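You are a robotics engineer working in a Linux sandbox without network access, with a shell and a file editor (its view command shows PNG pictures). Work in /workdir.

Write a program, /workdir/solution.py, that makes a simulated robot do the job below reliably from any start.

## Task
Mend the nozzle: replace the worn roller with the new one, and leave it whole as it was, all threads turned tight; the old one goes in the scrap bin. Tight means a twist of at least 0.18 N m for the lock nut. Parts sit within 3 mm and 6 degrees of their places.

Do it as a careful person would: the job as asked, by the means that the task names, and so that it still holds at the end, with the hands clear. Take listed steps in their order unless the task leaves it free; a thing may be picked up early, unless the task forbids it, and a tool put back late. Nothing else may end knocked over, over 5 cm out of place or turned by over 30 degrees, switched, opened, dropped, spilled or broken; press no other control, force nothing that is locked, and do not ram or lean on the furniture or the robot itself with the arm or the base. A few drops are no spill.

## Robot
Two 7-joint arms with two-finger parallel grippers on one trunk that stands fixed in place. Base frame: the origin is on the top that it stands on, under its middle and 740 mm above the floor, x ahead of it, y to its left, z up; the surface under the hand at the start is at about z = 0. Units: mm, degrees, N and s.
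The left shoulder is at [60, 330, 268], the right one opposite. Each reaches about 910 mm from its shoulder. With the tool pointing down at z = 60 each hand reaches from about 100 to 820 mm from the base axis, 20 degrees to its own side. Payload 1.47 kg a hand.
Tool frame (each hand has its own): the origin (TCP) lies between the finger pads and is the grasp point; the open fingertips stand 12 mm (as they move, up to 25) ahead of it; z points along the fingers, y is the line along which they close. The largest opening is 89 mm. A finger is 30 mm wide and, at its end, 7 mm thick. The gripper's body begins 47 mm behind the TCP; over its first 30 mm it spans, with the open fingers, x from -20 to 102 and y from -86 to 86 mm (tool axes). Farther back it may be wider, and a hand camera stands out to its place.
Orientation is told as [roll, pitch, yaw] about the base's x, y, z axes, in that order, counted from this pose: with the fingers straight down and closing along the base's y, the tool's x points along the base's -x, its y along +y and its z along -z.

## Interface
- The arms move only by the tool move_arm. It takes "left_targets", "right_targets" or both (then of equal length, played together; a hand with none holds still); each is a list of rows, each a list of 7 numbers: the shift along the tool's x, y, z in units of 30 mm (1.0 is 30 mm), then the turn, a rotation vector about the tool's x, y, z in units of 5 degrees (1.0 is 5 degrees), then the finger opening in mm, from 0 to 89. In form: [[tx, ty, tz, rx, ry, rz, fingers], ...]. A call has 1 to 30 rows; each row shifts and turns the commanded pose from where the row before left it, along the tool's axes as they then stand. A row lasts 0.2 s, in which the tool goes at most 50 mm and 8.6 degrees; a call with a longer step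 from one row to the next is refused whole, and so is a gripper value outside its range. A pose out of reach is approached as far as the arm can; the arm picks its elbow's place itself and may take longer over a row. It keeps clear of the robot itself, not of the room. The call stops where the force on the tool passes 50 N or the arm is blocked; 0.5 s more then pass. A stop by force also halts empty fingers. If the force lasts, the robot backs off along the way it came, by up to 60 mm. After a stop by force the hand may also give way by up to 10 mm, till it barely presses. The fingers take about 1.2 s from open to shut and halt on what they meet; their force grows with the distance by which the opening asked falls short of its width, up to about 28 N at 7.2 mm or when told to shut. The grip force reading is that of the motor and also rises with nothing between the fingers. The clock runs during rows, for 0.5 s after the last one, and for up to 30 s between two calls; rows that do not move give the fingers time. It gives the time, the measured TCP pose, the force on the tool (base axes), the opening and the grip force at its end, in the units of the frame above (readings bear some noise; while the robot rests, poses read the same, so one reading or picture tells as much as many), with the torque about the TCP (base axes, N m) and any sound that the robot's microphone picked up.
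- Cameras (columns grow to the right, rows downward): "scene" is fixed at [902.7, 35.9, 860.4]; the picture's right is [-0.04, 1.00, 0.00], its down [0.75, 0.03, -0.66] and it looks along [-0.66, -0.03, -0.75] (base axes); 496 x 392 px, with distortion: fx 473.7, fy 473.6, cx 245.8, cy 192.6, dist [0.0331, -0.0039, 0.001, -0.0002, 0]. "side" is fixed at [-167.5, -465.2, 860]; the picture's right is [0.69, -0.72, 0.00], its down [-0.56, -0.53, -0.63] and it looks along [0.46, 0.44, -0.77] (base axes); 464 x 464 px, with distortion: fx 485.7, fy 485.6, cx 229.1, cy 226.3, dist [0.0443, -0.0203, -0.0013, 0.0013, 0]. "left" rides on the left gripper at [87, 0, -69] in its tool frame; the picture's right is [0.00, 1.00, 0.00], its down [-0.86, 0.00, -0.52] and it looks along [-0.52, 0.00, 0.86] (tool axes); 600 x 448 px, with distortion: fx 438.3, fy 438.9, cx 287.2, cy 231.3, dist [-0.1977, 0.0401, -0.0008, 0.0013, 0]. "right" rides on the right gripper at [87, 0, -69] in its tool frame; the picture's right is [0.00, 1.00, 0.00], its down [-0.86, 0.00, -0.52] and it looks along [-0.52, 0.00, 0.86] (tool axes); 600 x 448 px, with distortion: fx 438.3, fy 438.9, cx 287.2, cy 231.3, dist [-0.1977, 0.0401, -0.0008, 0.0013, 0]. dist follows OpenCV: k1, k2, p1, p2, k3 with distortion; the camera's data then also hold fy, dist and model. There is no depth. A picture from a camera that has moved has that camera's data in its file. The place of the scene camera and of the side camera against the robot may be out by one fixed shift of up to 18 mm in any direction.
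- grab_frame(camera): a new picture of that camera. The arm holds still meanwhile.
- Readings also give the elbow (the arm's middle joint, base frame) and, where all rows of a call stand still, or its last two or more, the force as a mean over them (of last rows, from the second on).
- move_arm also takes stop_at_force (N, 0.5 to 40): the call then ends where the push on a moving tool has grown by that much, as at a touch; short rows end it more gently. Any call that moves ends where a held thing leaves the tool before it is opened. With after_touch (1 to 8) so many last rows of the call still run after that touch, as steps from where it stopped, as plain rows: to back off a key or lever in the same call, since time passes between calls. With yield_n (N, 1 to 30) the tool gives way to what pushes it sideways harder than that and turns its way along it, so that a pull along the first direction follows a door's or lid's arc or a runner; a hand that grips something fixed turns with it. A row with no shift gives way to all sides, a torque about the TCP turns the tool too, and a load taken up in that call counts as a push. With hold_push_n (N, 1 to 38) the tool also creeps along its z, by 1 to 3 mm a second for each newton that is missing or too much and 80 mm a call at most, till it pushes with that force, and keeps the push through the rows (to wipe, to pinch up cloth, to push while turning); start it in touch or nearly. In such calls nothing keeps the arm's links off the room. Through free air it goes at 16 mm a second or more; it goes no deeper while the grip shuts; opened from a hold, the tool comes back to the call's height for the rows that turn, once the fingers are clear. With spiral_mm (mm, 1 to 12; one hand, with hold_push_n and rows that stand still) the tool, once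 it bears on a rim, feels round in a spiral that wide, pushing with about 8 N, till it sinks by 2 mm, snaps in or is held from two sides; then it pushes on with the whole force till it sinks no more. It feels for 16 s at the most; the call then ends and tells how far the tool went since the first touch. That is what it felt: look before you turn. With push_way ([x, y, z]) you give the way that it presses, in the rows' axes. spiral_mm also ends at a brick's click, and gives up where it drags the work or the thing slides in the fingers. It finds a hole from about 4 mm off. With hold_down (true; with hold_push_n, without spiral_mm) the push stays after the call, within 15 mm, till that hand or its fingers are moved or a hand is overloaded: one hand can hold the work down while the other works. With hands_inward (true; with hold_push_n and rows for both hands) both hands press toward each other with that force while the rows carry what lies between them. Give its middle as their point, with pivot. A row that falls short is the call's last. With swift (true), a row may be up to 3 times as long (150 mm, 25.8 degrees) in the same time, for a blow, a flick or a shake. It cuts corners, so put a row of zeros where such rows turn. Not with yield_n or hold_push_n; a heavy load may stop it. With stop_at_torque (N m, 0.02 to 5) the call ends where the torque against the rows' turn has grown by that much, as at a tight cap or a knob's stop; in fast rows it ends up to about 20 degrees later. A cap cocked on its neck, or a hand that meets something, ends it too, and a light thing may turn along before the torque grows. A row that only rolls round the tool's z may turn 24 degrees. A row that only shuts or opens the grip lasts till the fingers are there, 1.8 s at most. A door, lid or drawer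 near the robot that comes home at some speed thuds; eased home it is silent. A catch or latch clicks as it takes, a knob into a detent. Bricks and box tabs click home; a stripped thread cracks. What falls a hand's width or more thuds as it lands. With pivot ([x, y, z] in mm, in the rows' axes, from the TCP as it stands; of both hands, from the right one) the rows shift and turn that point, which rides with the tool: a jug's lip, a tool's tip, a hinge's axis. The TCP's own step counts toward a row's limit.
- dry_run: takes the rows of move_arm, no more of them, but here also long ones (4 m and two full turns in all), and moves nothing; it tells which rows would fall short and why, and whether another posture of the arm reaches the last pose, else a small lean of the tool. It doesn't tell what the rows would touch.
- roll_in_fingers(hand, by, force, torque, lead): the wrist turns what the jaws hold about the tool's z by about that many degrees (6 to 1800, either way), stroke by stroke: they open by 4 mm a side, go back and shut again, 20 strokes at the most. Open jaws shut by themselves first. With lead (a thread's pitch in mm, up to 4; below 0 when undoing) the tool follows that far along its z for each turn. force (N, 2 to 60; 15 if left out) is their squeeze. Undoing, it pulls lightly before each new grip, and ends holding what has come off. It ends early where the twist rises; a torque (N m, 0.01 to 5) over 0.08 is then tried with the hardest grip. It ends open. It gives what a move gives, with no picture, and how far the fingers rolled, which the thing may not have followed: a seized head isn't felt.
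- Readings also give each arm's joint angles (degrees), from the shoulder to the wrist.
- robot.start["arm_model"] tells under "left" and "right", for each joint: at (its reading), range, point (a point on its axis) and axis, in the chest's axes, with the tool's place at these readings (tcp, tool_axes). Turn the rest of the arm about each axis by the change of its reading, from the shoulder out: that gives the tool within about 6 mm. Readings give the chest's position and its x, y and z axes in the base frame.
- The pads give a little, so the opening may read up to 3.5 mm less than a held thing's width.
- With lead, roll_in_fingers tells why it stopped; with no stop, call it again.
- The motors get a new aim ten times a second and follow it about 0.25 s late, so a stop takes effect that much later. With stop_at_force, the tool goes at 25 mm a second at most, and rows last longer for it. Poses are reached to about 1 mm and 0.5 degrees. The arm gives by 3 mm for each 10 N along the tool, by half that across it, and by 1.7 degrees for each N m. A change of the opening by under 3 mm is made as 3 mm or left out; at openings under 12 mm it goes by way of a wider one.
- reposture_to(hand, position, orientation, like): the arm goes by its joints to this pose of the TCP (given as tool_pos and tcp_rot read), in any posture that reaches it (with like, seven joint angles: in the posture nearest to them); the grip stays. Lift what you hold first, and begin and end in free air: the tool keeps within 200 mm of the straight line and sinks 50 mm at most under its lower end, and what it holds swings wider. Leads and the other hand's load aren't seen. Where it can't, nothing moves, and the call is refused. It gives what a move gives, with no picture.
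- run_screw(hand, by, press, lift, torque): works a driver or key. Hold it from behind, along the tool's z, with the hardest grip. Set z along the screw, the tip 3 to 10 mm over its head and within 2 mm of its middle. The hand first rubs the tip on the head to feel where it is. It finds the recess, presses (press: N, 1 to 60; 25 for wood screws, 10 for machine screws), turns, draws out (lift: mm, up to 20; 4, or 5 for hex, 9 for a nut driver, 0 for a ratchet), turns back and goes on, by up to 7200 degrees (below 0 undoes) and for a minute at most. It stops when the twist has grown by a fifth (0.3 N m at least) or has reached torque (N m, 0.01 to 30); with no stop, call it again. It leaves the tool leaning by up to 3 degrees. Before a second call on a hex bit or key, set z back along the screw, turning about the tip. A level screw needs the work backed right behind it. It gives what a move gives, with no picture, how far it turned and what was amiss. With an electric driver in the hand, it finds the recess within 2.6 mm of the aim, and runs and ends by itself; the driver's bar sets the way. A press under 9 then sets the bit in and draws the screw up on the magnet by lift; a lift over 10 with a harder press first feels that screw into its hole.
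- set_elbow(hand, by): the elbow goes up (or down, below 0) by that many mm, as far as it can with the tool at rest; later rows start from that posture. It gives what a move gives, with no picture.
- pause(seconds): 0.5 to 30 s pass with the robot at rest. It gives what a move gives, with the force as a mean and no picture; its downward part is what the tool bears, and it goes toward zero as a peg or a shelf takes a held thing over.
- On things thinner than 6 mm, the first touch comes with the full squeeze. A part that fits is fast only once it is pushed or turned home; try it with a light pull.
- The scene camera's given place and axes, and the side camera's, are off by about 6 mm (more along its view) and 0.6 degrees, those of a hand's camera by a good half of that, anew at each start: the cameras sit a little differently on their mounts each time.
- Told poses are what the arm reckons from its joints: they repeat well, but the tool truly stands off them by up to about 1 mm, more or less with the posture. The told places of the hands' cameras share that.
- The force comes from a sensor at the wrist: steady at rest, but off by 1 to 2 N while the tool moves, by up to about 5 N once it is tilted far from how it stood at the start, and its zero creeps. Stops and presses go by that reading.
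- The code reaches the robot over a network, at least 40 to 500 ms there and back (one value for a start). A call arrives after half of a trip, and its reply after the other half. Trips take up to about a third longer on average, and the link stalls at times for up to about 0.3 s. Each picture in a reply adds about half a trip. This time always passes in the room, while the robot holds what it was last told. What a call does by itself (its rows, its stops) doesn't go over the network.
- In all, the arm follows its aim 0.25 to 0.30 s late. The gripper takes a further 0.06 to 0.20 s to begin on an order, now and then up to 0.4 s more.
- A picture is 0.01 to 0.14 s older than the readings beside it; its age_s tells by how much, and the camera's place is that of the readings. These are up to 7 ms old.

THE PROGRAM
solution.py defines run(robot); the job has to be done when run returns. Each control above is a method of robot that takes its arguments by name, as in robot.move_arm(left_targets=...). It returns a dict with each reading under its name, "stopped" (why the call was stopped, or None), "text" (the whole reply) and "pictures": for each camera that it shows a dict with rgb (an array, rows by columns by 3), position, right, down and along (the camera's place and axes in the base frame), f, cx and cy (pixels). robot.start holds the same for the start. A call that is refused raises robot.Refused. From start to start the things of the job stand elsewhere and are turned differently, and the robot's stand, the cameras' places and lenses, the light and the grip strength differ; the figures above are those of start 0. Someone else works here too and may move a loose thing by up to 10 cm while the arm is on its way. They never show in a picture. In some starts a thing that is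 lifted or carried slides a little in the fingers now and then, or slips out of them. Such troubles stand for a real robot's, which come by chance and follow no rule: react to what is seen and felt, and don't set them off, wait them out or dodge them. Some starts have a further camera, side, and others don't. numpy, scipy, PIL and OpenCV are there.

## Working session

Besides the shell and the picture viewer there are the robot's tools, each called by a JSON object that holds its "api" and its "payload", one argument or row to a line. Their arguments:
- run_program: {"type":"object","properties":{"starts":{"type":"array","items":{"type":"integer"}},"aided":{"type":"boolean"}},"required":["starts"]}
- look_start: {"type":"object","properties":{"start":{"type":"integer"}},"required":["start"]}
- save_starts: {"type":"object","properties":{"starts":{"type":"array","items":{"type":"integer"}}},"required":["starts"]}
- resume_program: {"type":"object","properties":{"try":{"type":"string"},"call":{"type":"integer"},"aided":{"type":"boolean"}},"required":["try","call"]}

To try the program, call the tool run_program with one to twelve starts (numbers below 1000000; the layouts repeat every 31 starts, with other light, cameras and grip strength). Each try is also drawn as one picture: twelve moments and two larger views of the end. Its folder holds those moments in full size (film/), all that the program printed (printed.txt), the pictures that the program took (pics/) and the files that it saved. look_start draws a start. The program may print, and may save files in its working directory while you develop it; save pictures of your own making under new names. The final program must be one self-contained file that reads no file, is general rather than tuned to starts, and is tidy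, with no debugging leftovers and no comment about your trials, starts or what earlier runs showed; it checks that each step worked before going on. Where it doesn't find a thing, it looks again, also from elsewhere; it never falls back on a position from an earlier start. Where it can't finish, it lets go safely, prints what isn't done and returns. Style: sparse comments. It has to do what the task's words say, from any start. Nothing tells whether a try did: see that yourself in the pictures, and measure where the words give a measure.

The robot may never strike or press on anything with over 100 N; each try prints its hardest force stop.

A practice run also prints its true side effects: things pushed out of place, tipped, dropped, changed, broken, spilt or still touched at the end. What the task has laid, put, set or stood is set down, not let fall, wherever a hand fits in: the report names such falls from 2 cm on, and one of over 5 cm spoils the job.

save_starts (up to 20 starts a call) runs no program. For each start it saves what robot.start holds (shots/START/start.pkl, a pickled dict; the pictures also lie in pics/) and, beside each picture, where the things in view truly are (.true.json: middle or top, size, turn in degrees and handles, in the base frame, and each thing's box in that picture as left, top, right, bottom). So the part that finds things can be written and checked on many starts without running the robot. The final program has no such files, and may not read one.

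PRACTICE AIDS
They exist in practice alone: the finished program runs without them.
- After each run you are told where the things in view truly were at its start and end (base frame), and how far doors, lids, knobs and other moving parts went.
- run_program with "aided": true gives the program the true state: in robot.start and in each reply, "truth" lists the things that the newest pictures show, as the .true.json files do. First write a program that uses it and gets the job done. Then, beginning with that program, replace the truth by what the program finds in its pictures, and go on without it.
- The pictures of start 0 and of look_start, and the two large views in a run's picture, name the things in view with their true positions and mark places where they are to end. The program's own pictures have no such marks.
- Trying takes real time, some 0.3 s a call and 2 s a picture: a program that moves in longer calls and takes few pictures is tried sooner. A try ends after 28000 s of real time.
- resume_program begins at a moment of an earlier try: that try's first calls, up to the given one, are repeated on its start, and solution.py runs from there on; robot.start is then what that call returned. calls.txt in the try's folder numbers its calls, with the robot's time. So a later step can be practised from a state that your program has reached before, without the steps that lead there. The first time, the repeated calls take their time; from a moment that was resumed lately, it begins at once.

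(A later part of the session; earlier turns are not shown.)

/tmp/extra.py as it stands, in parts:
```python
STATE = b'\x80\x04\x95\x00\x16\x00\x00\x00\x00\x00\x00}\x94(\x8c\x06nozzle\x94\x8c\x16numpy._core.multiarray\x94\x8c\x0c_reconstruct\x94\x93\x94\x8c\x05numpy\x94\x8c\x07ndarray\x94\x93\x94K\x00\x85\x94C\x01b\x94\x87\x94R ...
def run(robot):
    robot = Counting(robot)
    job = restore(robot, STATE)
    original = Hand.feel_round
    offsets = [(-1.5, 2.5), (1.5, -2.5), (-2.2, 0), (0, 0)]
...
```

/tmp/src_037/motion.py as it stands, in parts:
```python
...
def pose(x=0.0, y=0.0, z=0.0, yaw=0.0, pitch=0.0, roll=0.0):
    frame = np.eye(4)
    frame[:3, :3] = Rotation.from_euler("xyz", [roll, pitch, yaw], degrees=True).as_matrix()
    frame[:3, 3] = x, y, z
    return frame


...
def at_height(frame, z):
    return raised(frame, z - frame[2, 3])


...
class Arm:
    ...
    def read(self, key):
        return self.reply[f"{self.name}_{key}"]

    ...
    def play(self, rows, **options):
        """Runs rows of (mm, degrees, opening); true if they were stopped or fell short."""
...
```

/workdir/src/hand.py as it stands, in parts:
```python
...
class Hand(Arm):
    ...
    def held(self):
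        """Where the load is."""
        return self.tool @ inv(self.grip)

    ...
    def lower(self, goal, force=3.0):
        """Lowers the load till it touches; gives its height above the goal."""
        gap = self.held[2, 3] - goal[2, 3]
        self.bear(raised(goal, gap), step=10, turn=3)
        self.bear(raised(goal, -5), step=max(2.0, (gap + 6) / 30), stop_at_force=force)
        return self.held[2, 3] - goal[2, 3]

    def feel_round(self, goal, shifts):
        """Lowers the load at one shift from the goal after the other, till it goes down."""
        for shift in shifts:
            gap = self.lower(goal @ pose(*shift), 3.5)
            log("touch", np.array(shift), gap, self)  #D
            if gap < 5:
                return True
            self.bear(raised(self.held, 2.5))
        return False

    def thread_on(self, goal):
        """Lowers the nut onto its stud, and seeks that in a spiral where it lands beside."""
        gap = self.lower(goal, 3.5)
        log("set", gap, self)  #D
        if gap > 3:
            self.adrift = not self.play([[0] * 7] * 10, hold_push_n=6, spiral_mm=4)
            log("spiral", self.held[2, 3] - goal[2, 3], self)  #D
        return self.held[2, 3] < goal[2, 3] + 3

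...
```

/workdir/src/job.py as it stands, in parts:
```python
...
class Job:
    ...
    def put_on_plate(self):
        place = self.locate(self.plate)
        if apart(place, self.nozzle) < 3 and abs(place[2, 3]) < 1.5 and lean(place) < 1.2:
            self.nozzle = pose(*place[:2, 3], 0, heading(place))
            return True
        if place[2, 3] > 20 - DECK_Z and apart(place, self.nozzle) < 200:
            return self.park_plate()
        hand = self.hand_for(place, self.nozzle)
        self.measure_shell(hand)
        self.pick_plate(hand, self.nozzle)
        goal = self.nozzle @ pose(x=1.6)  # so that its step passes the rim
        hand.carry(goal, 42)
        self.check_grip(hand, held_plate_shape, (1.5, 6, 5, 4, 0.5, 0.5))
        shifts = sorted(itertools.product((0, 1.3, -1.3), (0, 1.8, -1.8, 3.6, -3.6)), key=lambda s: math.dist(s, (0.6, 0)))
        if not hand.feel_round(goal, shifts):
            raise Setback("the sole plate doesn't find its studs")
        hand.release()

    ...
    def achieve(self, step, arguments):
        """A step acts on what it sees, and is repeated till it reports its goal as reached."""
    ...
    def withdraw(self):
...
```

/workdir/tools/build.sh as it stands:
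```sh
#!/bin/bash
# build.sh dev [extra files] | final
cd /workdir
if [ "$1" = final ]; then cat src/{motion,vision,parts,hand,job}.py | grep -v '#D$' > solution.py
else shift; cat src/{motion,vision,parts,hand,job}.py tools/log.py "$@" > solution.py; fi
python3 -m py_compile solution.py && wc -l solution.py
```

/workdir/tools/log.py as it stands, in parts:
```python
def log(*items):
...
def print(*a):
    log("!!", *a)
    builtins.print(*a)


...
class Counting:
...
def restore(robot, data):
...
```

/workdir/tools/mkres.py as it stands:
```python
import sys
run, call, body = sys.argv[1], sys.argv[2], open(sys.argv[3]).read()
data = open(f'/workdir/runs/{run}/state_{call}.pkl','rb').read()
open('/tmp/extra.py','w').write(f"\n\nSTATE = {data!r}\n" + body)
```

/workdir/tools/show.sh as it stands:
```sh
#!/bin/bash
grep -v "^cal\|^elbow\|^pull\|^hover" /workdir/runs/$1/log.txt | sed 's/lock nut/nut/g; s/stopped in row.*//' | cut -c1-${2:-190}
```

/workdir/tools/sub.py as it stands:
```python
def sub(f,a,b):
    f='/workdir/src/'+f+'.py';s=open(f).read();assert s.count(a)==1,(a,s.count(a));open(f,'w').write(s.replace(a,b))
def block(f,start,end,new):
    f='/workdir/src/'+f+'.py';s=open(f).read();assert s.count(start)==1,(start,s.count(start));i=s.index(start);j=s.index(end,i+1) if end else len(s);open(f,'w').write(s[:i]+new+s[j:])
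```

```bash
cd /workdir; tools/show.sh 040_start55 150 | grep -v "^loc\|^shell\|^unwind" | head -120
```

```text
OFFSET (-1.5, 2.5)
pick sole plate [r t638 p 186 -91.6 30.2 F -0 0 -0 T 0.01 -0.05 0 w17.6] 30.28
held sole plate <-0.5 0.2 1.2 / 0 0.1 -0> 0.74
touch (0 0) 17.58 [r t652 p 349.6 -29.9 82.2 F -0 0 -0 T 0.11 -0.02 0.01 w14.0 STOP]
touch (1.3 0) 12.88 [r t656 p 350.8 -30.1 77.5 F -0 -0 -1 T 0.04 -0.11 -0.02 w14.0 STOP]
touch (0 1.8) 15.18 [r t660 p 350.5 -27.5 79.8 F 1 0 -1 T 0.03 -0.13 -0.01 w14.0 STOP]
touch (0 -1.8) 17.28 [r t664 p 349.2 -32 81.9 F -0 -0 0 T 0.12 -0.02 0.02 w14.0 STOP]
touch (-1.3 0) 17.38 [r t668 p 349.2 -29.6 82 F -0 0 0 T 0.06 -0.06 -0.04 w14.0 STOP]
touch (1.3 1.8) 16.78 [r t672 p 351.2 -27.7 81.4 F -0 0 -0 T -0.02 -0.05 0 w14.0 STOP]
touch (1.3 -1.8) -0.72 [r t678 p 351.6 -32.1 63.9 F -0 -0 0 T -0.09 -0.08 0 w14.0 STOP]
pick sole plate [r t702 p 350.3 -31.9 65.7 F -0 -0 -0 T 0.05 -0.02 0 w17.6] 65.2
park sole plate 0.91 [r t717 p 185.6 -91.7 31.9 F -0 0 0 T -0.09 0.06 -0.08 w14.0 STOP] <186 -92 -34 / 0 0 0> 5.25 0.22 (104.9 -16.7 -51.1 168.2 -31.3
OFFSET (1.5, -2.5)
pick sole plate [r t749 p 185 -91.1 31.7 F 0 -0 -0 T 0.02 0.01 -0.01 w17.6] 30.77
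held sole plate <-0.8 -0.3 0.8 / 0.1 0 0> 0.76
touch (0 0) 14.97 [r t764 p 352.3 -34.5 80.4 F -0 -0 0 T -0.09 -0.09 0.01 w14.0 STOP]
touch (1.3 0) 16.27 [r t769 p 353.8 -33.2 81.7 F 0 -0 -2 T 0.05 -0.02 0 w14.0 STOP]
touch (0 1.8) 13.77 [r t773 p 352.7 -32.2 79.2 F -0 -0 -1 T 0.06 -0.09 -0.01 w14.0 STOP]
touch (0 -1.8) 15.08 [r t778 p 352.4 -35.7 80.5 F -0 -0 0 T -0.06 -0.05 0.04 w14.0 STOP]
touch (-1.3 0) 13.77 [r t782 p 350.6 -33.1 79.2 F 0 1 -0 T -0.02 -0.07 0.05 w14.0 STOP]
touch (1.3 1.8) 12.37 [r t786 p 353.3 -32.2 77.8 F -1 1 -1 T 0.08 -0.04 -0.03 w14.0 STOP]
touch (1.3 -1.8) 14.87 [r t790 p 353.5 -35.2 80.3 F -1 -1 2 T 0.01 -0.01 0.01 w14.0 STOP]
touch (-1.3 1.8) -0.03 [r t795 p 351.3 -32.6 65.4 F -0 -1 0 T 0.07 -0.09 -0.02 w14.0 STOP]
pick sole plate [r t820 p 348.7 -32.2 65.8 F -0 -0 -0 T 0.05 -0.05 0 w18.0] 65.03
park sole plate 0.44 [r t836 p 186.6 -31.1 32 F -0 -0 -1 T -0.06 0.01 0.01 w14.0 STOP] <186 -32 -34 / 0 0 0> 3.77 0.1 (119.6 -3.5 -54 158.8 -7.3 23.3 
OFFSET (-2.2, 0)
pick sole plate [r t868 p 185.1 -31.4 38.9 F 0 -0 -0 T 0.03 0.01 0 w18.4] 30.62
!! Setback: the fingers can't get at the sole plate.
pick sole plate [r t893 p 194 -82.9 30.3 F -0 -0 -0 T 0.06 -0.02 0 w17.6] 30.03
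held sole plate <-0.8 0.4 1.6 / 0.2 0 0> 0.79
touch (0 0) 17.83 [r t907 p 348.1 -32.3 82.8 F -0 -0 0 T 0.12 0 0.03 w14.0 STOP]
touch (1.3 0) 17.03 [r t911 p 350.3 -32.9 82 F 1 -0 -2 T 0.04 -0.06 -0.05 w14.0 STOP]
touch (0 1.8) 17.63 [r t915 p 349.1 -30 82.6 F 0 -0 -0 T -0.01 -0.02 0 w14.0 STOP]
touch (0 -1.8) 17.53 [r t919 p 348.9 -34.8 82.5 F -1 -0 0 T -0.02 -0.01 -0.03 w14.0 STOP]
touch (-1.3 0) 17.73 [r t923 p 347.3 -32.4 82.7 F 0 -0 -0 T -0.05 0.01 0 w14.0 STOP]
touch (1.3 1.8) 17.63 [r t927 p 350.4 -30.9 82.6 F 0 0 -1 T 0 -0.04 0.03 w14.0 STOP]
touch (1.3 -1.8) 17.53 [r t931 p 349.5 -34.1 82.5 F 0 -0 -0 T -0.07 0.01 0.02 w14.0 STOP]
touch (-1.3 1.8) 17.73 [r t934 p 347.7 -31.3 82.7 F 0 -0 -1 T -0.03 -0.03 0 w14.0 STOP]
touch (-1.3 -1.8) 17.43 [r t938 p 348.3 -33.3 82.4 F -0 0 -0 T 0.16 -0.05 -0.02 w14.0 STOP]
touch (0 3.6) 17.64 [r t942 p 348.5 -29.7 82.6 F -1 -0 1 T -0.21 0.03 -0.05 w14.0 STOP]
touch (0 -3.6) 17.23 [r t946 p 349 -35.6 82.2 F -0 -0 0 T -0.07 -0.02 0 w14.0 STOP]
touch (1.3 3.6) 17.73 [r t950 p 349.9 -29 82.7 F -0 -1 1 T -0.11 -0.01 -0.02 w14.0 STOP]
touch (1.3 -3.6) 16.83 [r t955 p 350.6 -35.8 81.8 F 0 0 -1 T 0.03 -0.09 0.09 w14.0 STOP]
touch (-1.3 3.6) 17.43 [r t959 p 347 -29.5 82.4 F -0 -0 -1 T 0.08 -0.07 0 w14.0 STOP]
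touch (-1.3 -3.6) 17.43 [r t963 p 347.9 -35.7 82.4 F 0 -0 0 T 0.14 0 -0.01 w14.0 STOP]
!! Setback: the sole plate doesn't find its studs.
park sole plate -0.57 [r t976 p 186.4 -80 30.4 F 0 -0 -1 T 0.05 -0.04 -0.01 w14.0 STOP] <186 -80 -34 / 0 0 0> 0.58 0.14 (118.6 -17.3 -64.4 165.5 -36.7
pick sole plate [r t1007 p 185.6 -79.8 32.1 F 0 -0 -0 T 0.03 0 -0.01 w18.0] 30.98
held sole plate <-0.8 -0.1 0.4 / 0 0 -0.1> 0.77
touch (0 0) 18.19 [r t1021 p 348.7 -32.2 83.9 F 0 -0 -0 T 0.14 -0.04 -0.03 w14.0 STOP]
touch (1.3 0) 17.88 [r t1025 p 350.4 -31.7 83.6 F 0 -0 0 T -0.13 0.04 -0.02 w14.0 STOP]
touch (0 1.8) 17.88 [r t1029 p 348.4 -31.3 83.6 F 0 0 -0 T 0.12 -0.01 -0.02 w14.0 STOP]
touch (0 -1.8) 17.78 [r t1034 p 349.1 -33.5 83.5 F 0 -0 0 T 0.13 0 0.01 w14.0 STOP]
touch (-1.3 0) 17.58 [r t1038 p 347.5 -32.2 83.3 F -0 0 0 T 0.08 -0.03 0.01 w14.0 STOP]
touch (1.3 1.8) 17.68 [r t1041 p 349.9 -31.1 83.4 F 0 0 0 T -0.03 0.02 -0.04 w14.0 STOP]
touch (1.3 -1.8) 17.68 [r t1045 p 349.6 -34 83.4 F -0 -0 -0 T 0.09 0 0.02 w14.0 STOP]
touch (-1.3 1.8) 17.78 [r t1049 p 347.4 -31.3 83.5 F -0 0 -0 T 0.14 -0.03 -0.04 w14.0 STOP]
touch (-1.3 -1.8) 17.58 [r t1053 p 347.3 -33.8 83.3 F 0 -0 -1 T 0.12 0 -0.01 w14.0 STOP]
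touch (0 3.6) 17.78 [r t1057 p 348.7 -28.9 83.5 F -0 -0 1 T -0.13 0.05 -0.04 w14.0 STOP]
touch (0 -3.6) 17.68 [r t1062 p 348.6 -35.9 83.4 F 0 -0 -1 T 0.1 0 0 w14.0 STOP]
touch (1.3 3.6) 14.18 [r t1066 p 350.5 -29.3 79.9 F 0 -1 -0 T 0.05 -0.06 0 w14.0 STOP]
touch (1.3 -3.6) 17.68 [r t1069 p 349.5 -35.5 83.4 F -0 0 0 T -0.16 0 0 w14.0 STOP]
touch (-1.3 3.6) 17.58 [r t1073 p 348.2 -28.7 83.3 F 0 -0 -0 T 0.12 0.01 0.02 w14.0 STOP]
touch (-1.3 -3.6) 17.48 [r t1077 p 346.9 -35.9 83.2 F -0 0 -0 T 0.11 -0.04 0 w14.0 STOP]
!! Setback: the sole plate doesn't find its studs.
park sole plate 0.28 [r t1091 p 186.4 -79.2 32 F 0 0 -1 T -0.02 -0.03 -0.01 w14.0 STOP] <186 -80 -34 / 0 0 0> 0.77 0.45 (66.2 -9.9 -3.3 167.6 -2.3 22 
pick sole plate [r t1120 p 186.3 -79.1 30.8 F -0 -0 -0 T 0.06 0 -0.01 w17.6] 30.23
held sole plate <-0.8 0.3 1.1 / 0 0 0> 0.78
touch (0 0) 17.23 [r t1134 p 348.8 -31.7 82.5 F 0 -0 0 T 0.13 0 -0.01 w14.0 STOP]
touch (1.3 0) 17.43 [r t1138 p 350.1 -32.5 82.7 F -0 -0 -0 T 0.12 -0.03 0 w14.0 STOP]
touch (0 1.8) 17.23 [r t1143 p 349.5 -30 82.5 F -0 -0 1 T 0.33 0.03 0 w14.0 STOP]
touch (0 -1.8) 17.13 [r t1147 p 349.2 -33.3 82.4 F 0 0 -0 T 0.04 0.01 -0.03 w14.0 STOP]
touch (-1.3 0) 16.83 [r t1151 p 347.8 -31.8 82.1 F -0 0 -0 T 0.17 -0.02 -0.02 w14.0 STOP]
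touch (1.3 1.8) 12.23 [r t1155 p 350 -30.7 77.5 F 1 -0 -1 T 0.04 -0.05 0.09 w14.0 STOP]
touch (1.3 -1.8) 12.53 [r t1159 p 350.8 -32.8 77.8 F 1 2 0 T 0.03 -0.06 0.08 w14.0 STOP]
touch (-1.3 1.8) 13.93 [r t1163 p 350 -29.9 79.2 F 3 -0 -1 T 0.04 -0.09 0.15 w14.0 STOP]
touch (-1.3 -1.8) 14.53 [r t1167 p 349.7 -32.9 79.8 F 1 -0 -1 T 0.04 -0.07 0.03 w14.0 STOP]
touch (0 3.6) 17.03 [r t1171 p 349.7 -27.8 82.3 F -0 -0 0 T -0.02 0.01 0 w14.0 STOP]
touch (0 -3.6) 17.03 [r t1175 p 349 -35.5 82.3 F 0 0 0 T 0.09 -0.01 -0.04 w14.0 STOP]
touch (1.3 3.6) 13.34 [r t1179 p 350.4 -29.7 78.6 F -0 -1 0 T 0.06 -0.07 0 w14.0 STOP]
touch (1.3 -3.6) 13.93 [r t1183 p 350.4 -34.7 79.2 F 1 1 0 T -0.04 -0.03 0 w14.0 STOP]
touch (-1.3 3.6) 14.43 [r t1187 p 349.9 -27.8 79.7 F 3 -1 -2 T -0.01 -0.11 0.04 w14.0 STOP]
touch (-1.3 -3.6) 17.13 [r t1192 p 345.4 -35.5 82.4 F 1 2 -0 T 0.21 -0.04 0.06 w14.0 STOP]
!! Setback: the sole plate doesn't find its studs.
park sole plate -0.27 [r t1206 p 186.3 -78.3 31 F -0 0 -0 T 0.09 0.05 0.01 w14.0 STOP] <186 -80 -34 / 0 0 0> 0.75 0.22 (60.6 -9.4 3 167.3 1.2 21.8 -27
pick sole plate [r t1237 p 185.4 -79.2 30.7 F -0 0 -0 T 0 0 -0.01 w17.6] 30.68
held sole plate <-0.6 -0 0.6 / 0.2 0 0.1> 0.75
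touch (0 0) 17.88 [r t1251 p 348.1 -32.9 82.5 F 0 -0 -1 T 0.05 -0.01 -0.01 w14.0 STOP]
touch (1.3 0) 17.98 [r t1255 p 349.7 -33.3 82.6 F -0 -0 1 T -0.13 -0.02 0 w14.0 STOP]
touch (0 1.8) 17.68 [r t1259 p 348.9 -30.9 82.3 F -0 -0 0 T -0.05 -0.01 -0.02 w14.0 STOP]
touch (0 -1.8) 17.88 [r t1263 p 348.4 -34.9 82.5 F 0 -0 0 T -0.07 0.02 -0.02 w14.0 STOP]
touch (-1.3 0) 18.18 [r t1267 p 347.1 -33 82.8 F -0 0 -0 T -0.05 0 -0.03 w14.0 STOP]
touch (1.3 1.8) 17.78 [r t1271 p 350.1 -30.8 82.4 F -0 -1 1 T -0.17 0.06 -0.05 w14.0 STOP]
touch (1.3 -1.8) 17.68 [r t1275 p 349.6 -35.1 82.3 F 0 -0 0 T -0.04 -0.01 -0.01 w14.0 STOP]
touch (-1.3 1.8) 17.78 [r t1279 p 347.2 -31.8 82.4 F 0 -0 0 T -0.06 -0.04 0 w14.0 STOP]
touch (-1.3 -1.8) 17.68 [r t1283 p 347.6 -34.5 82.3 F -0 -0 2 T -0.33 0.08 -0.06 w14.0 STOP]
touch (0 3.6) 17.69 [r t1287 p 348.8 -29.1 82.3 F 0 -0 0 T 0.19 -0.01 -0.03 w14.0 STOP]
touch (0 -3.6) 17.69 [r t1291 p 348.1 -36.5 82.3 F -0 0 -1 T 0.01 -0.03 -0.01 w14.0 STOP]
touch (1.3 3.6) 17.49 [r t1295 p 349.9 -29.1 82.1 F 0 -0 -0 T 0.16 -0.02 -0.04 w14.0 STOP]
touch (1.3 -3.6) 17.39 [r t1299 p 349.9 -36.5 82 F -0 0 -1 T 0.07 -0.04 -0.01 w14.0 STOP]
touch (-1.3 3.6) 17.79 [r t1303 p 347.9 -29.2 82.4 F 0 -0 1 T 0.21 0.02 -0.01 w14.0 STOP]
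touch (-1.3 -3.6) 17.69 [r t1307 p 347.3 -36.2 82.3 F 0 -0 -1 T 0.03 -0.02 0 w14.0 STOP]
!! Setback: the sole plate doesn't find its studs.
park sole plate 0.29 [r t1320 p 185.3 -80 30.9 F -1 -1 3 T 0.17 -0.13 0.05 w14.0 STOP] <186 -80 -34 / 0 0 0> 1.08 0.5 (92.8 -11.2 -33.9 167.2 -14.8 22
pick sole plate [r t1350 p 184.6 -78.9 31.7 F -0 -0 -0 T 0.02 -0.04 0 w17.6] 30.74
held sole plate <-0.7 0.3 0.8 / -0 0 -0> 0.77
touch (0 0) 17.64 [r t1364 p 348.7 -31.3 83 F -0 0 -1 T 0.05 -0.06 -0.02 w14.0 STOP]
touch (1.3 0) 17.84 [r t1368 p 349.9 -31.5 83.2 F 0 -0 -0 T 0.08 -0.03 -0.02 w14.0 STOP]
touch (0 1.8) 17.53 [r t1372 p 348.6 -29.9 82.9 F -0 -0 -1 T 0.05 -0.04 -0.03 w14.0 STOP]
touch (0 -1.8) 17.43 [r t1376 p 349.1 -33.7 82.8 F 0 -0 -1 T 0.01 -0.01 -0.01 w14.0 STOP]
touch (-1.3 0) 17.53 [r t1380 p 347.2 -31.2 82.9 F 0 -0 -0 T -0.08 0.03 -0.03 w14.0 STOP]
touch (1.3 1.8) 17.13 [r t1384 p 350 -30 82.5 F 0 -0 -0 T 0.06 -0.03 -0.01 w14.0 STOP]
touch (1.3 -1.8) 17.33 [r t1388 p 350.5 -33.4 82.7 F 0 -0 0 T 0.06 -0.01 -0.01 w14.0 STOP]
touch (-1.3 1.8) 17.33 [r t1392 p 347.4 -29.9 82.7 F 0 -0 0 T 0.14 0.02 -0.01 w14.0 STOP]
touch (-1.3 -1.8) 17.23 [r t1396 p 347.5 -33.5 82.6 F 0 -0 -0 T 0.13 -0.04 -0.03 w14.0 STOP]
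touch (0 3.6) 17.03 [r t1400 p 348.8 -27.4 82.4 F 0 -0 -0 T 0.13 -0.02 -0.04 w14.0 STOP]
touch (0 -3.6) 17.43 [r t1404 p 348.6 -35.5 82.8 F -0 1 -1 T 0.03 -0.05 -0.01 w14.0 STOP]
touch (1.3 3.6) 17.23 [r t1408 p 349.6 -28 82.6 F -0 -0 -0 T 0.14 -0.02 -0.01 w14.0 STOP]
touch (1.3 -3.6) 17.13 [r t1412 p 350 -35.4 82.5 F 0 0 1 T -0.13 0.05 -0.01 w14.0 STOP]
touch (-1.3 3.6) 17.43 [r t1416 p 348.2 -27.9 82.8 F 0 -0 1 T 0.18 0.04 -0.01 w14.0 STOP]
```

```bash
cd /workdir; grep -h -A1 "^set " runs/037_*/log.txt | grep "^set\|^spiral" | cut -c1-100; tools/show.sh 040_start55 150 | grep -v "^loc\|^shell\|^unwind" | tail -22
```

```text
set 0.1 [r t707 p 351.5 -2.3 76 F 0 1 0 T -0.04 0.03 0.03 w26.0 STOP]
set 3.96 [l t900 p 352.8 148.9 79.1 F -0 0 -1 T -0.09 -0.04 -0.03 w25.2 STOP]
spiral -1.02 [l t917 p 353.3 150.1 74.1 F -2 -0 5 T -0.04 -0.04 -0.08 w25.2]
set 4.55 [r t839 p 351.9 -1 79.8 F 0 -0 1 T 0.06 0.03 0.01 w25.2 STOP]
spiral -0.08 [r t856 p 351.3 -0.1 75.1 F 0 -1 6 T -0.04 0.03 -0.02 w25.2]
set -0.01 [l t1095 p 352.9 150.4 75.2 F -1 1 1 T -0.07 -0.13 0.01 w25.9 STOP]
set 0.32 [r t668 p 350.8 -202.7 75.6 F 0 -1 0 T 0.07 0.01 0 w25.2 STOP]
set -0.24 [l t854 p 351.2 -50 75.9 F 0 0 0 T -0.01 -0.03 0.01 w26.0 STOP]
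set -0.28 [r t609 p 353.2 -102.3 75 F -1 -0 1 T 0.01 -0.11 0 w25.9 STOP]
set 4.63 [l t808 p 354.4 49.7 80 F 1 0 1 T -0.02 0.19 0.01 w25.2 STOP]
spiral -0.37 [l t816 p 352.2 52.5 74.9 F 1 0 6 T -0.02 0.18 0.04 w25.2 STOP]
set -0.15 [r t685 p 351.7 -152.2 75.3 F -0 0 1 T -0.04 -0.01 0 w26.1 STOP]
set 3.93 [l t870 p 353.6 0.1 80.5 F -1 -1 1 T 0.07 0.06 0.01 w25.4 STOP]
spiral -1.29 [l t879 p 351.9 -0.7 75.3 F -1 -0 6 T 0.03 0.07 0.04 w25.4 STOP]
set 0.16 [r t684 p 351.7 -51.6 75.5 F -0 0 0 T -0.02 -0.04 -0.01 w26.0 STOP]
set 3.98 [l t935 p 353.5 100.2 79.1 F 0 0 1 T 0 0.06 0 w25.2 STOP]
spiral -0.62 [l t943 p 351.2 101.1 74.5 F -1 1 6 T -0.08 0.05 0 w25.2 STOP]
set 3.51 [r t798 p 351 -102.4 79.1 F -0 0 -0 T -0.01 -0.03 0 w26.0 STOP]
spiral -0.96 [r t816 p 350.3 -103.4 74.7 F 0 0 5 T 0.07 -0.04 -0.02 w26.0]
set -0.19 [l t1019 p 352.5 49.5 75.6 F -1 0 -0 T 0.06 -0.13 -0.01 w25.2 STOP]
set 4.25 [r t654 p 352.5 -98.9 79.8 F 0 -1 0 T 0.09 0.03 -0.01 w26.0 STOP]
spiral -0.75 [r t662 p 352.9 -99.8 74.8 F -0 -1 6 T 0.13 -0.06 -0.02 w26.0 STOP]
set 0.08 [l t882 p 352.7 50.6 74.8 F -0 1 1 T -0.07 0.03 0.02 w25.3 STOP]
set 0.09 [r t800 p 351.1 -53.1 75.8 F -0 -0 1 T 0.03 0.02 0 w25.2 STOP]
set 0.09 [l t1009 p 352.3 99.7 76.1 F -0 -1 -1 T 0.07 -0.11 -0.02 w25.9 STOP]
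set -0.37 [r t638 p 351.3 -102.6 75.8 F 2 0 -1 T -0.02 0.22 0 w25.5 STOP]
set 0.09 [l t825 p 351.7 49.7 75.6 F 1 0 0 T -0.15 0.05 0.04 w25.2 STOP]
set 0.27 [r t641 p 351.2 -102.6 75.3 F -0 -1 -0 T 0.12 -0.02 0.01 w25.9 STOP]
set 4.94 [l t823 p 354 49.5 80.7 F -1 -0 1 T 0.08 -0.06 -0.01 w25.9 STOP]
spiral -0.27 [l t831 p 353.1 50.8 75.5 F -1 -1 6 T 0.12 -0.04 -0.02 w25.9 STOP]
touch (1.3 1.8) 13.17 [r t1722 p 350.9 -30.4 77.8 F 0 -0 -2 T 0.02 -0.04 -0.01 w14.0 STOP]
touch (1.3 -1.8) 13.97 [r t1726 p 350.8 -33.3 78.6 F 2 0 -1 T 0.05 -0.09 0.17 w14.0 STOP]
touch (-1.3 1.8) 14.37 [r t1730 p 350.1 -30.3 79 F 4 -1 -2 T 0.09 -0.15 0.17 w14.0 STOP]
touch (-1.3 -1.8) 16.37 [r t1733 p 350 -32.8 81 F 1 0 -2 T 0.01 -0.09 0.04 w14.0 STOP]
touch (0 3.6) 18.07 [r t1737 p 349.1 -28.3 82.7 F -1 -0 0 T -0.2 0 -0.05 w14.0 STOP]
touch (0 -3.6) 18.47 [r t1741 p 349.7 -35.9 83.1 F -0 0 0 T -0.11 -0.05 -0.01 w14.0 STOP]
touch (1.3 3.6) 13.67 [r t1745 p 350.4 -28.8 78.3 F 0 -1 -1 T 0.05 -0.06 0.03 w14.0 STOP]
touch (1.3 -3.6) 15.07 [r t1749 p 350.8 -35 79.7 F 1 0 0 T -0.08 -0.08 0.11 w14.0 STOP]
touch (-1.3 3.6) 17.67 [r t1753 p 347 -29.2 82.3 F 0 -0 -1 T 0.05 0 -0.02 w14.0 STOP]
touch (-1.3 -3.6) 17.87 [r t1757 p 348.1 -35.4 82.5 F 0 -0 -1 T 0.03 -0.03 -0.01 w14.0 STOP]
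!! Setback: the sole plate doesn't find its studs.
park sole plate 0.37 [r t1770 p 186.4 -79.8 31 F -1 -2 2 T 0.35 -0.09 0.03 w14.0 STOP] <186 -80 -34 / 0 0 0> 0.79 0.5 (66.8 -9.4 -4.1 167.1 -0.5 22.5 
pick sole plate [r t1800 p 185.6 -80.3 30 F 0 -0 0 T 0.02 0.01 0 w18.0] 29.96
held sole plate <-0.7 0.2 1.2 / -0.2 0 -0.1> 0.78
touch (0 0) 17.26 [r t1814 p 348.2 -32.7 81.8 F 0 -0 -0 T 0.01 -0.01 0 w14.0 STOP]
touch (1.3 0) -0.74 [r t1820 p 350.7 -31.7 63.8 F 0 -1 1 T 0.08 0.01 0.06 w14.0 STOP]
pick sole plate [r t1844 p 349.9 -32.3 64.7 F 0 -0 -0 T 0.02 0.02 -0.01 w18.0] 64.51
park sole plate 0.22 [r t1860 p 186.6 -31.6 31.2 F -0 -0 2 T -0.28 0.06 -0.03 w14.0 STOP] <186 -32 -34 / 0 0 0> 3.78 0.22 (66 -2 1 159 -0.4 22.9 -22.9
OFFSET (0, 0)
pick sole plate [r t1891 p 185.3 -30.8 29.7 F 0 -0 -0 T 0.02 0.01 -0.01 w18.0] 30.2
held sole plate <-0.5 0.5 0.8 / 0.4 0.1 0> 0.76
touch (0 0) -0.3 [r t1906 p 351.5 -30.7 63.9 F -1 -1 2 T 0.36 0.04 0.05 w14.0 STOP]
```

```bash
cd /workdir; python3 - <<'E'
exec(open('tools/sub.py').read())
block('hand','    def feel_round(self','    def thread_on','''    def slide_on(self, goal):
        """Lowers the plate; where it lands on the rim or the studs, slides it round in short steps till it sinks."""
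        gap = self.lower(goal, 3.5)
        log("plate", gap, self)  #D
        angles = np.sqrt(9.5 * np.arange(50))
        spiral = 0.19 * np.c_[0.7 * angles * np.cos(angles), angles * np.sin(angles), 0 * angles]
        for step in np.diff(spiral, axis=0) @ goal[:3, :3].T:
            if gap < 9:
                return gap < 4 or self.lower(at_height(self.held, goal[2, 3]), 6) < 4
            self.play([[*(step @ self.aim[:3, :3]), 0, 0, 0, 0]] + [[0] * 7] * 2, hold_push_n=4)
            gap = self.held[2, 3] - goal[2, 3]
            log("slide", gap, self)  #D
        return False

''')
sub('job','''        shifts = sorted(itertools.product((0, 1.3, -1.3), (0, 1.8, -1.8, 3.6, -3.6)), key=lambda s: math.dist(s, (0.6, 0)))
        if not hand.feel_round(goal, shifts):
''','''        if not hand.slide_on(goal):
''')
sub('job','pose(x=1.6)','pose(x=2)')
import numpy as np
angles = np.sqrt(9.5 * np.arange(50))
spiral = 0.19 * np.c_[0.7 * angles * np.cos(angles), angles * np.sin(angles)]
print(np.round(spiral,1).tolist()); print(np.round(np.linalg.norm(np.diff(spiral,axis=0),axis=1),1))
E
cat > /tmp/body.py <<'E'
def run(robot):
    robot = Counting(robot)
    job = restore(robot, STATE)
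    original = Hand.slide_on
    offsets = [(-1.9, 2.5), (1.1, -2.5), (-2.2, 0), (1.5, 1.5)]
    for offset in offsets:
        def once(self, goal, todo=[offset]):
            return original(self, goal @ pose(*(todo.pop() if todo else (0, 0))))
        Hand.slide_on = once
        log("OFFSET", offset)
        job.achieve(job.put_on_plate, ())
        if offset != offsets[-1]:
            job.achieve(job.take_off_plate, ())
    job.withdraw()
E
python3 tools/mkres.py 037_start55 270 /tmp/body.py; tools/build.sh dev /tmp/extra.py
```

```text
[[0.0, 0.0], [-0.4, 0.0], [-0.2, -0.8], [0.4, -0.8], [0.8, -0.1], [0.8, 0.7], [0.3, 1.4], [-0.3, 1.5], [-0.9, 1.1], [-1.2, 0.3], [-1.2, -0.6], [-0.9, -1.4], [-0.4, -1.9], [0.2, -2.1], [0.8, -1.9], [1.3, -1.3], [1.6, -0.6], [1.7, 0.3], [1.5, 1.2], [1.2, 1.9], [0.6, 2.5], [0.0, 2.7], [-0.6, 2.6], [-1.2, 2.2], [-1.6, 1.6], [-2.0, 0.9], [-2.1, -0.0], [-2.0, -0.9], [-1.8, -1.8], [-1.4, -2.5], [-0.9, -3.0], [-0.3, -3.2], [0.4, -3.3], [1.0, -3.1], [1.5, -2.6], [2.0, -2.0], [2.3, -1.2], [2.5, -0.4], [2.5, 0.5], [2.4, 1.4], [2.1, 2.2], [1.7, 2.9], [1.1, 3.4], [0.6, 3.8], [-0.1, 3.9], [-0.7, 3.8], [-1.3, 3.5], [-1.8, 3.0], [-2.3, 2.4], [-2.6, 1.7]]
[0.4 0.8 0.6 0.8 0.9 0.8 0.6 0.7 0.8 0.9 0.9 0.7 0.6 0.6 0.7 0.8 0.9 0.9
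 0.8 0.7 0.7 0.6 0.7 0.8 0.8 0.9 0.9 0.9 0.8 0.7 0.7 0.6 0.6 0.7 0.8 0.8
 0.9 0.9 0.9 0.9 0.8 0.7 0.7 0.6 0.6 0.7 0.7 0.8 0.8]
1567 solution.py
```

{"api": "resume_program", "payload": {
  "try": "037_start55",
  "call": 270
}}

```text
start 55: the program ran to its end; ended at 1056 s after 234 calls; force stops 0; side effects: none; picture: runs/041_start55/film.png
truly, at the start (base frame, mm): new roller middle [258.0, -277.0, 24.0], turned 180.0 degrees; sole plate middle [306.0, -30.0, 45.0], turned -90.0 degrees; lock nut middle [352.0, 46.0, 46.0], turned -90.0 degrees; lock nut middle [352.0, -106.0, 46.0], turned -90.0 degrees; worn roller middle [284.0, -30.0, 36.0], turned -90.0 degrees; leaflet middle [581.0, -65.0, 133.0], turned -83.0 degrees; turbo nozzle middle [338.0, -30.0, 31.0], turned -90.0 degrees; scrap bin middle [265.0, 295.0, 35.0], turned -90.0 degrees
truly, at the end (base frame, mm): new roller middle [284.0, -30.0, 36.0], turned -90.0 degrees; sole plate middle [306.0, -30.0, 45.0], turned -90.0 degrees; lock nut middle [384.0, 156.0, 9.0], turned -61.0 degrees; lock nut middle [352.0, -368.0, 9.0], turned 44.0 degrees; worn roller middle [265.0, 297.0, 28.0], turned -90.0 degrees; scrap bin top [265.0, 295.0, 8.0], turned -90.0 degrees; scrap bin middle [265.0, 295.0, 35.0], turned -90.0 degrees
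Setback: the fingers can't get at the sole plate.
```

```bash
cd /workdir; tools/show.sh 041_start55 110 | grep -v "^shell\|^unwind\|^held\|^park" | head -130
```

```text
OFFSET (-1.9, 2.5)
loc sole plate <185.5 -91.5 -34.1 / -0.2 -0 0.1> 1
pick sole plate [r t638 p 186.4 -91 30.7 F -0 -0 -0 T 0.02 -0.06 0 w17.6] 30.36
plate 18.66 [r t652 p 349.2 -29.6 83.7 F -0 -0 -1 T 0.04 -0.07 -0.01 w14.0 STOP]
slide 17.86 [r t653 p 349.4 -29.2 82.9 F -1 -1 4 T -0.01 0.07 0.03 w14.0]
slide 17.86 [r t655 p 349.6 -29.7 82.9 F -1 1 2 T -0.08 -0.01 -0.03 w14.0]
slide 17.86 [r t656 p 349.9 -30.4 82.9 F -1 1 4 T -0.07 0.05 -0.04 w14.0]
slide 17.86 [r t658 p 350 -29.7 82.9 F -1 -1 3 T -0.09 0.05 -0.03 w14.0]
slide 17.56 [r t659 p 350.4 -29.2 82.6 F -1 -1 3 T 0.04 0.06 0.05 w14.0]
slide 17.86 [r t661 p 350.1 -28.4 82.9 F 0 -1 3 T -0.06 0.03 0.02 w14.0]
slide 17.86 [r t662 p 350.1 -28.4 82.9 F 0 -1 3 T -0.11 0.02 0.01 w14.0]
slide 17.86 [r t664 p 349.9 -28.4 82.9 F 1 -1 4 T -0.08 0.07 0.03 w14.0]
slide 17.86 [r t665 p 348.1 -29 82.9 F 0 1 3 T -0.02 0.05 0 w14.0]
slide 17.56 [r t667 p 348.4 -29.7 82.6 F -0 1 4 T -0.08 0.07 -0.01 w14.0]
slide 17.76 [r t668 p 348.2 -30.4 82.8 F -0 1 3 T -0.05 0.05 -0.02 w14.0]
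slide 17.76 [r t670 p 348.2 -30.5 82.8 F -0 1 3 T -0.07 0.06 -0.03 w14.0]
slide 17.56 [r t672 p 349.4 -31.4 82.6 F -1 0 3 T -0.08 0.09 -0.04 w14.0]
slide 17.56 [r t673 p 350.3 -31.4 82.6 F -1 -0 4 T 0.13 0.08 0.06 w14.0]
slide 17.56 [r t675 p 350.6 -31.4 82.6 F -1 -0 3 T 0.07 0.08 0.05 w14.0]
slide 17.56 [r t676 p 350.5 -30.7 82.6 F -0 -1 2 T 0.03 0 0 w14.0]
slide 17.46 [r t678 p 350.9 -29.2 82.5 F -0 -1 3 T -0.03 0.04 0.03 w14.0]
slide 17.36 [r t679 p 351 -28.3 82.4 F -0 -1 3 T -0.1 0.01 0.03 w14.0]
slide 17.46 [r t681 p 350.8 -27.7 82.5 F 0 -2 4 T 0.03 0.07 -0.01 w14.0]
slide 17.56 [r t682 p 350.7 -27.8 82.6 F 1 -1 3 T 0 0 -0.02 w14.0]
slide 17.56 [r t684 p 349 -27 82.6 F 0 -2 2 T -0.06 0.05 -0.05 w14.0]
slide 17.36 [r t685 p 349.5 -26.9 82.4 F -1 -1 3 T 0.2 0.07 0.03 w14.0]
slide 17.36 [r t687 p 349.3 -27.1 82.4 F 0 -1 4 T 0.14 0.11 0.03 w14.0]
slide 17.56 [r t688 p 348.2 -27.8 82.6 F 1 0 3 T 0.08 0.01 -0.01 w14.0]
slide 17.56 [r t690 p 347.9 -28.1 82.6 F 0 1 4 T 0.1 0.07 -0.02 w14.0]
slide 17.56 [r t692 p 347.8 -29.6 82.6 F -0 0 3 T 0.03 0.04 -0.03 w14.0]
slide 17.56 [r t693 p 348 -29.9 82.6 F -1 0 4 T 0.06 0.07 -0.01 w14.0]
slide 17.66 [r t695 p 348.1 -31 82.7 F -1 1 3 T 0.17 0.03 0.01 w14.0]
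slide 17.56 [r t696 p 348.3 -31 82.6 F -1 0 5 T 0.05 0.17 -0.01 w14.0]
slide 17.26 [r t698 p 348.5 -31.9 82.3 F -1 1 3 T -0.01 0.07 -0.05 w14.0]
slide 17.26 [r t699 p 348.6 -32.1 82.3 F -1 1 3 T 0.08 0.08 -0.01 w14.0]
slide 17.16 [r t701 p 349.6 -32.5 82.2 F -1 -0 3 T 0.04 0.08 -0.01 w14.0]
slide 17.16 [r t702 p 349.6 -32.5 82.2 F -1 -0 3 T 0.09 0.11 0.01 w14.0]
slide 17.36 [r t704 p 350.6 -32.1 82.4 F -1 -1 4 T 0.32 0.1 0.11 w14.0]
slide 15.86 [r t706 p 351.7 -32.2 80.9 F -0 -0 -1 T 0.06 -0.08 -0.01 w14.0]
slide 10.76 [r t707 p 351.5 -30.9 75.8 F -0 0 -1 T 0.01 -0.06 0.01 w14.0]
slide 5.46 [r t708 p 351.5 -30.4 70.5 F -0 -0 -1 T 0.02 -0.05 -0.01 w14.0]
loc sole plate <350.3 -30.3 0.9 / 0.1 0 0.1> 1
loc sole plate <350.4 -30.6 0.7 / -0 -0 0.1> 1
pick sole plate [r t735 p 350.1 -30.5 65.8 F -0 -0 -0 T 0.04 -0.04 0 w17.6] 65.18
loc sole plate <184.6 -92.2 -33.9 / -0.2 -0 -0.2> 1
OFFSET (1.1, -2.5)
loc sole plate <184.7 -92.3 -34.2 / -0.1 -0 -0.1> 1
pick sole plate [r t782 p 185.1 -91.9 30.5 F -0 -0 -0 T 0.02 -0.02 0.01 w17.6] 30.3
plate 13.4 [r t797 p 351.8 -33.3 78.2 F -0 -0 -1 T 0.04 -0.08 0 w14.0 STOP]
slide 10.1 [r t799 p 352 -33 74.9 F 1 2 -0 T 0.09 -0.09 -0.06 w14.0]
slide 7.2 [r t800 p 352 -33 72 F 2 2 -0 T 0.11 -0.12 0.02 w14.0]
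loc sole plate <350.3 -32.6 0.7 / 0 0 -0.4> 1
loc sole plate <350.3 -32.5 1 / 0.1 0 -0.4> 1
pick sole plate [r t829 p 350 -32.4 66.1 F -0 -0 -0 T 0.03 -0.01 0 w18.0] 65.48
loc sole plate <185.4 -32.4 -34 / -0.2 -0 0.3> 1
OFFSET (-2.2, 0)
loc sole plate <185.6 -32.4 -33.7 / -0.2 0 0.3> 1
pick sole plate [r t876 p 185.7 -31.8 39.1 F -0 -0 -0 T 0.03 -0.03 0 w18.0] 30.76
!! Setback: the fingers can't get at the sole plate.
loc sole plate <193.7 -83.8 -34.2 / -0.1 -0 1.9> 1
pick sole plate [r t901 p 193.7 -83.3 30.6 F -0 -0 -0 T 0.05 -0.02 0 w18.0] 30.3
plate 18.1 [r t915 p 350.1 -32.7 83.1 F 0 -0 0 T 0.04 -0.02 0 w14.0 STOP]
slide 17.9 [r t917 p 349.9 -32.3 82.9 F 0 -1 4 T 0.05 0.13 0.04 w14.0]
slide 17.9 [r t918 p 349.2 -33 82.9 F -1 0 3 T 0 0.09 -0.02 w14.0]
slide 17.9 [r t920 p 349.2 -33 82.9 F -1 0 3 T 0.03 0.08 -0.02 w14.0]
slide 18 [r t921 p 349.8 -32.6 83 F -1 -1 4 T 0.01 0.12 0.03 w14.0]
slide 18 [r t923 p 349.8 -32.6 83 F -1 -1 3 T 0.02 0.13 0.01 w14.0]
slide 17.9 [r t924 p 349.7 -31.4 82.9 F -0 -1 3 T 0.04 0.07 0.03 w14.0]
slide 17.9 [r t926 p 349.7 -31.4 82.9 F -0 -1 3 T 0 0.06 0.02 w14.0]
slide 18 [r t928 p 349 -31.2 83 F 1 -1 3 T -0.01 0.04 0.02 w14.0]
slide 17.9 [r t929 p 348.3 -31.9 82.9 F 1 0 2 T 0.01 0.05 -0.01 w14.0]
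slide 17.8 [r t931 p 348.4 -33.1 82.8 F -0 -0 4 T 0.03 0.1 -0.01 w14.0]
slide 17.9 [r t932 p 348.3 -33.3 82.9 F 0 1 3 T 0.01 0.05 -0.04 w14.0]
slide 17.8 [r t934 p 348.7 -33.6 82.8 F -1 0 3 T 0.01 0.11 -0.02 w14.0]
slide 17.8 [r t935 p 349 -34.2 82.8 F -1 0 3 T 0.06 0.1 0.01 w14.0]
slide 17.8 [r t937 p 349.5 -34.6 82.8 F -1 0 3 T 0.17 0.12 0.04 w14.0]
slide 17.7 [r t938 p 350.7 -34.3 82.7 F -1 -0 2 T 0.04 0.01 0 w14.0]
slide 15.1 [r t940 p 351 -33.3 80.1 F 0 -0 -1 T 0.03 -0.09 0.06 w14.0]
slide 10.7 [r t941 p 351.5 -31.8 75.7 F 0 1 -1 T 0.04 -0.1 0.06 w14.0]
slide 5.4 [r t943 p 351.1 -31.6 70.4 F 1 -0 -1 T 0.01 -0.09 0.05 w14.0]
loc sole plate <350.4 -31.6 0.9 / 0.1 0 -0.4> 1
loc sole plate <350 -31.8 0.3 / 0 0 -0.5> 1
pick sole plate [r t973 p 349.9 -32.3 64.9 F -0 0 -0 T -0.01 -0.01 0 w17.6] 64.79
loc sole plate <185.8 -32.6 -34.1 / -0.4 -0 0.1> 1
OFFSET (1.5, 1.5)
loc sole plate <186.1 -32.6 -33.4 / -0.4 0 0.1> 1
pick sole plate [r t1019 p 185.7 -32.3 31.8 F 0 -0 -0 T 0.02 0.01 -0.01 w17.6] 31.12
plate 12.92 [r t1034 p 351.9 -31.1 78.3 F -0 -0 -1 T 0.04 -0.05 0 w14.0 STOP]
slide 12.12 [r t1035 p 352.2 -31.2 77.5 F -1 -2 3 T 0.27 0.01 0.11 w14.0]
slide 12.12 [r t1036 p 352.2 -31.2 77.5 F -2 -2 3 T 0.28 0.01 0.11 w14.0]
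slide 7.02 [r t1038 p 352.4 -32 72.4 F -0 0 -1 T 0.02 -0.04 0.03 w14.0]
loc sole plate <351.8 -31.5 0.2 / 0 0 -0.3> 1
```

```bash
cd /workdir; python3 - <<'E'
exec(open('tools/sub.py').read())
sub('hand','''                return gap < 4 or self.lower(at_height(self.held, goal[2, 3]), 6) < 4
''','''                break
''')
sub('hand','''            log("slide", gap, self)  #D
        return False
''','''            log("slide", gap, self)  #D
        if 4 < gap < 9:
            gap = self.lower(at_height(self.held, goal[2, 3]), 6)
        return gap <= 4
''')
E
tools/build.sh dev
```

```text
1552 solution.py
```

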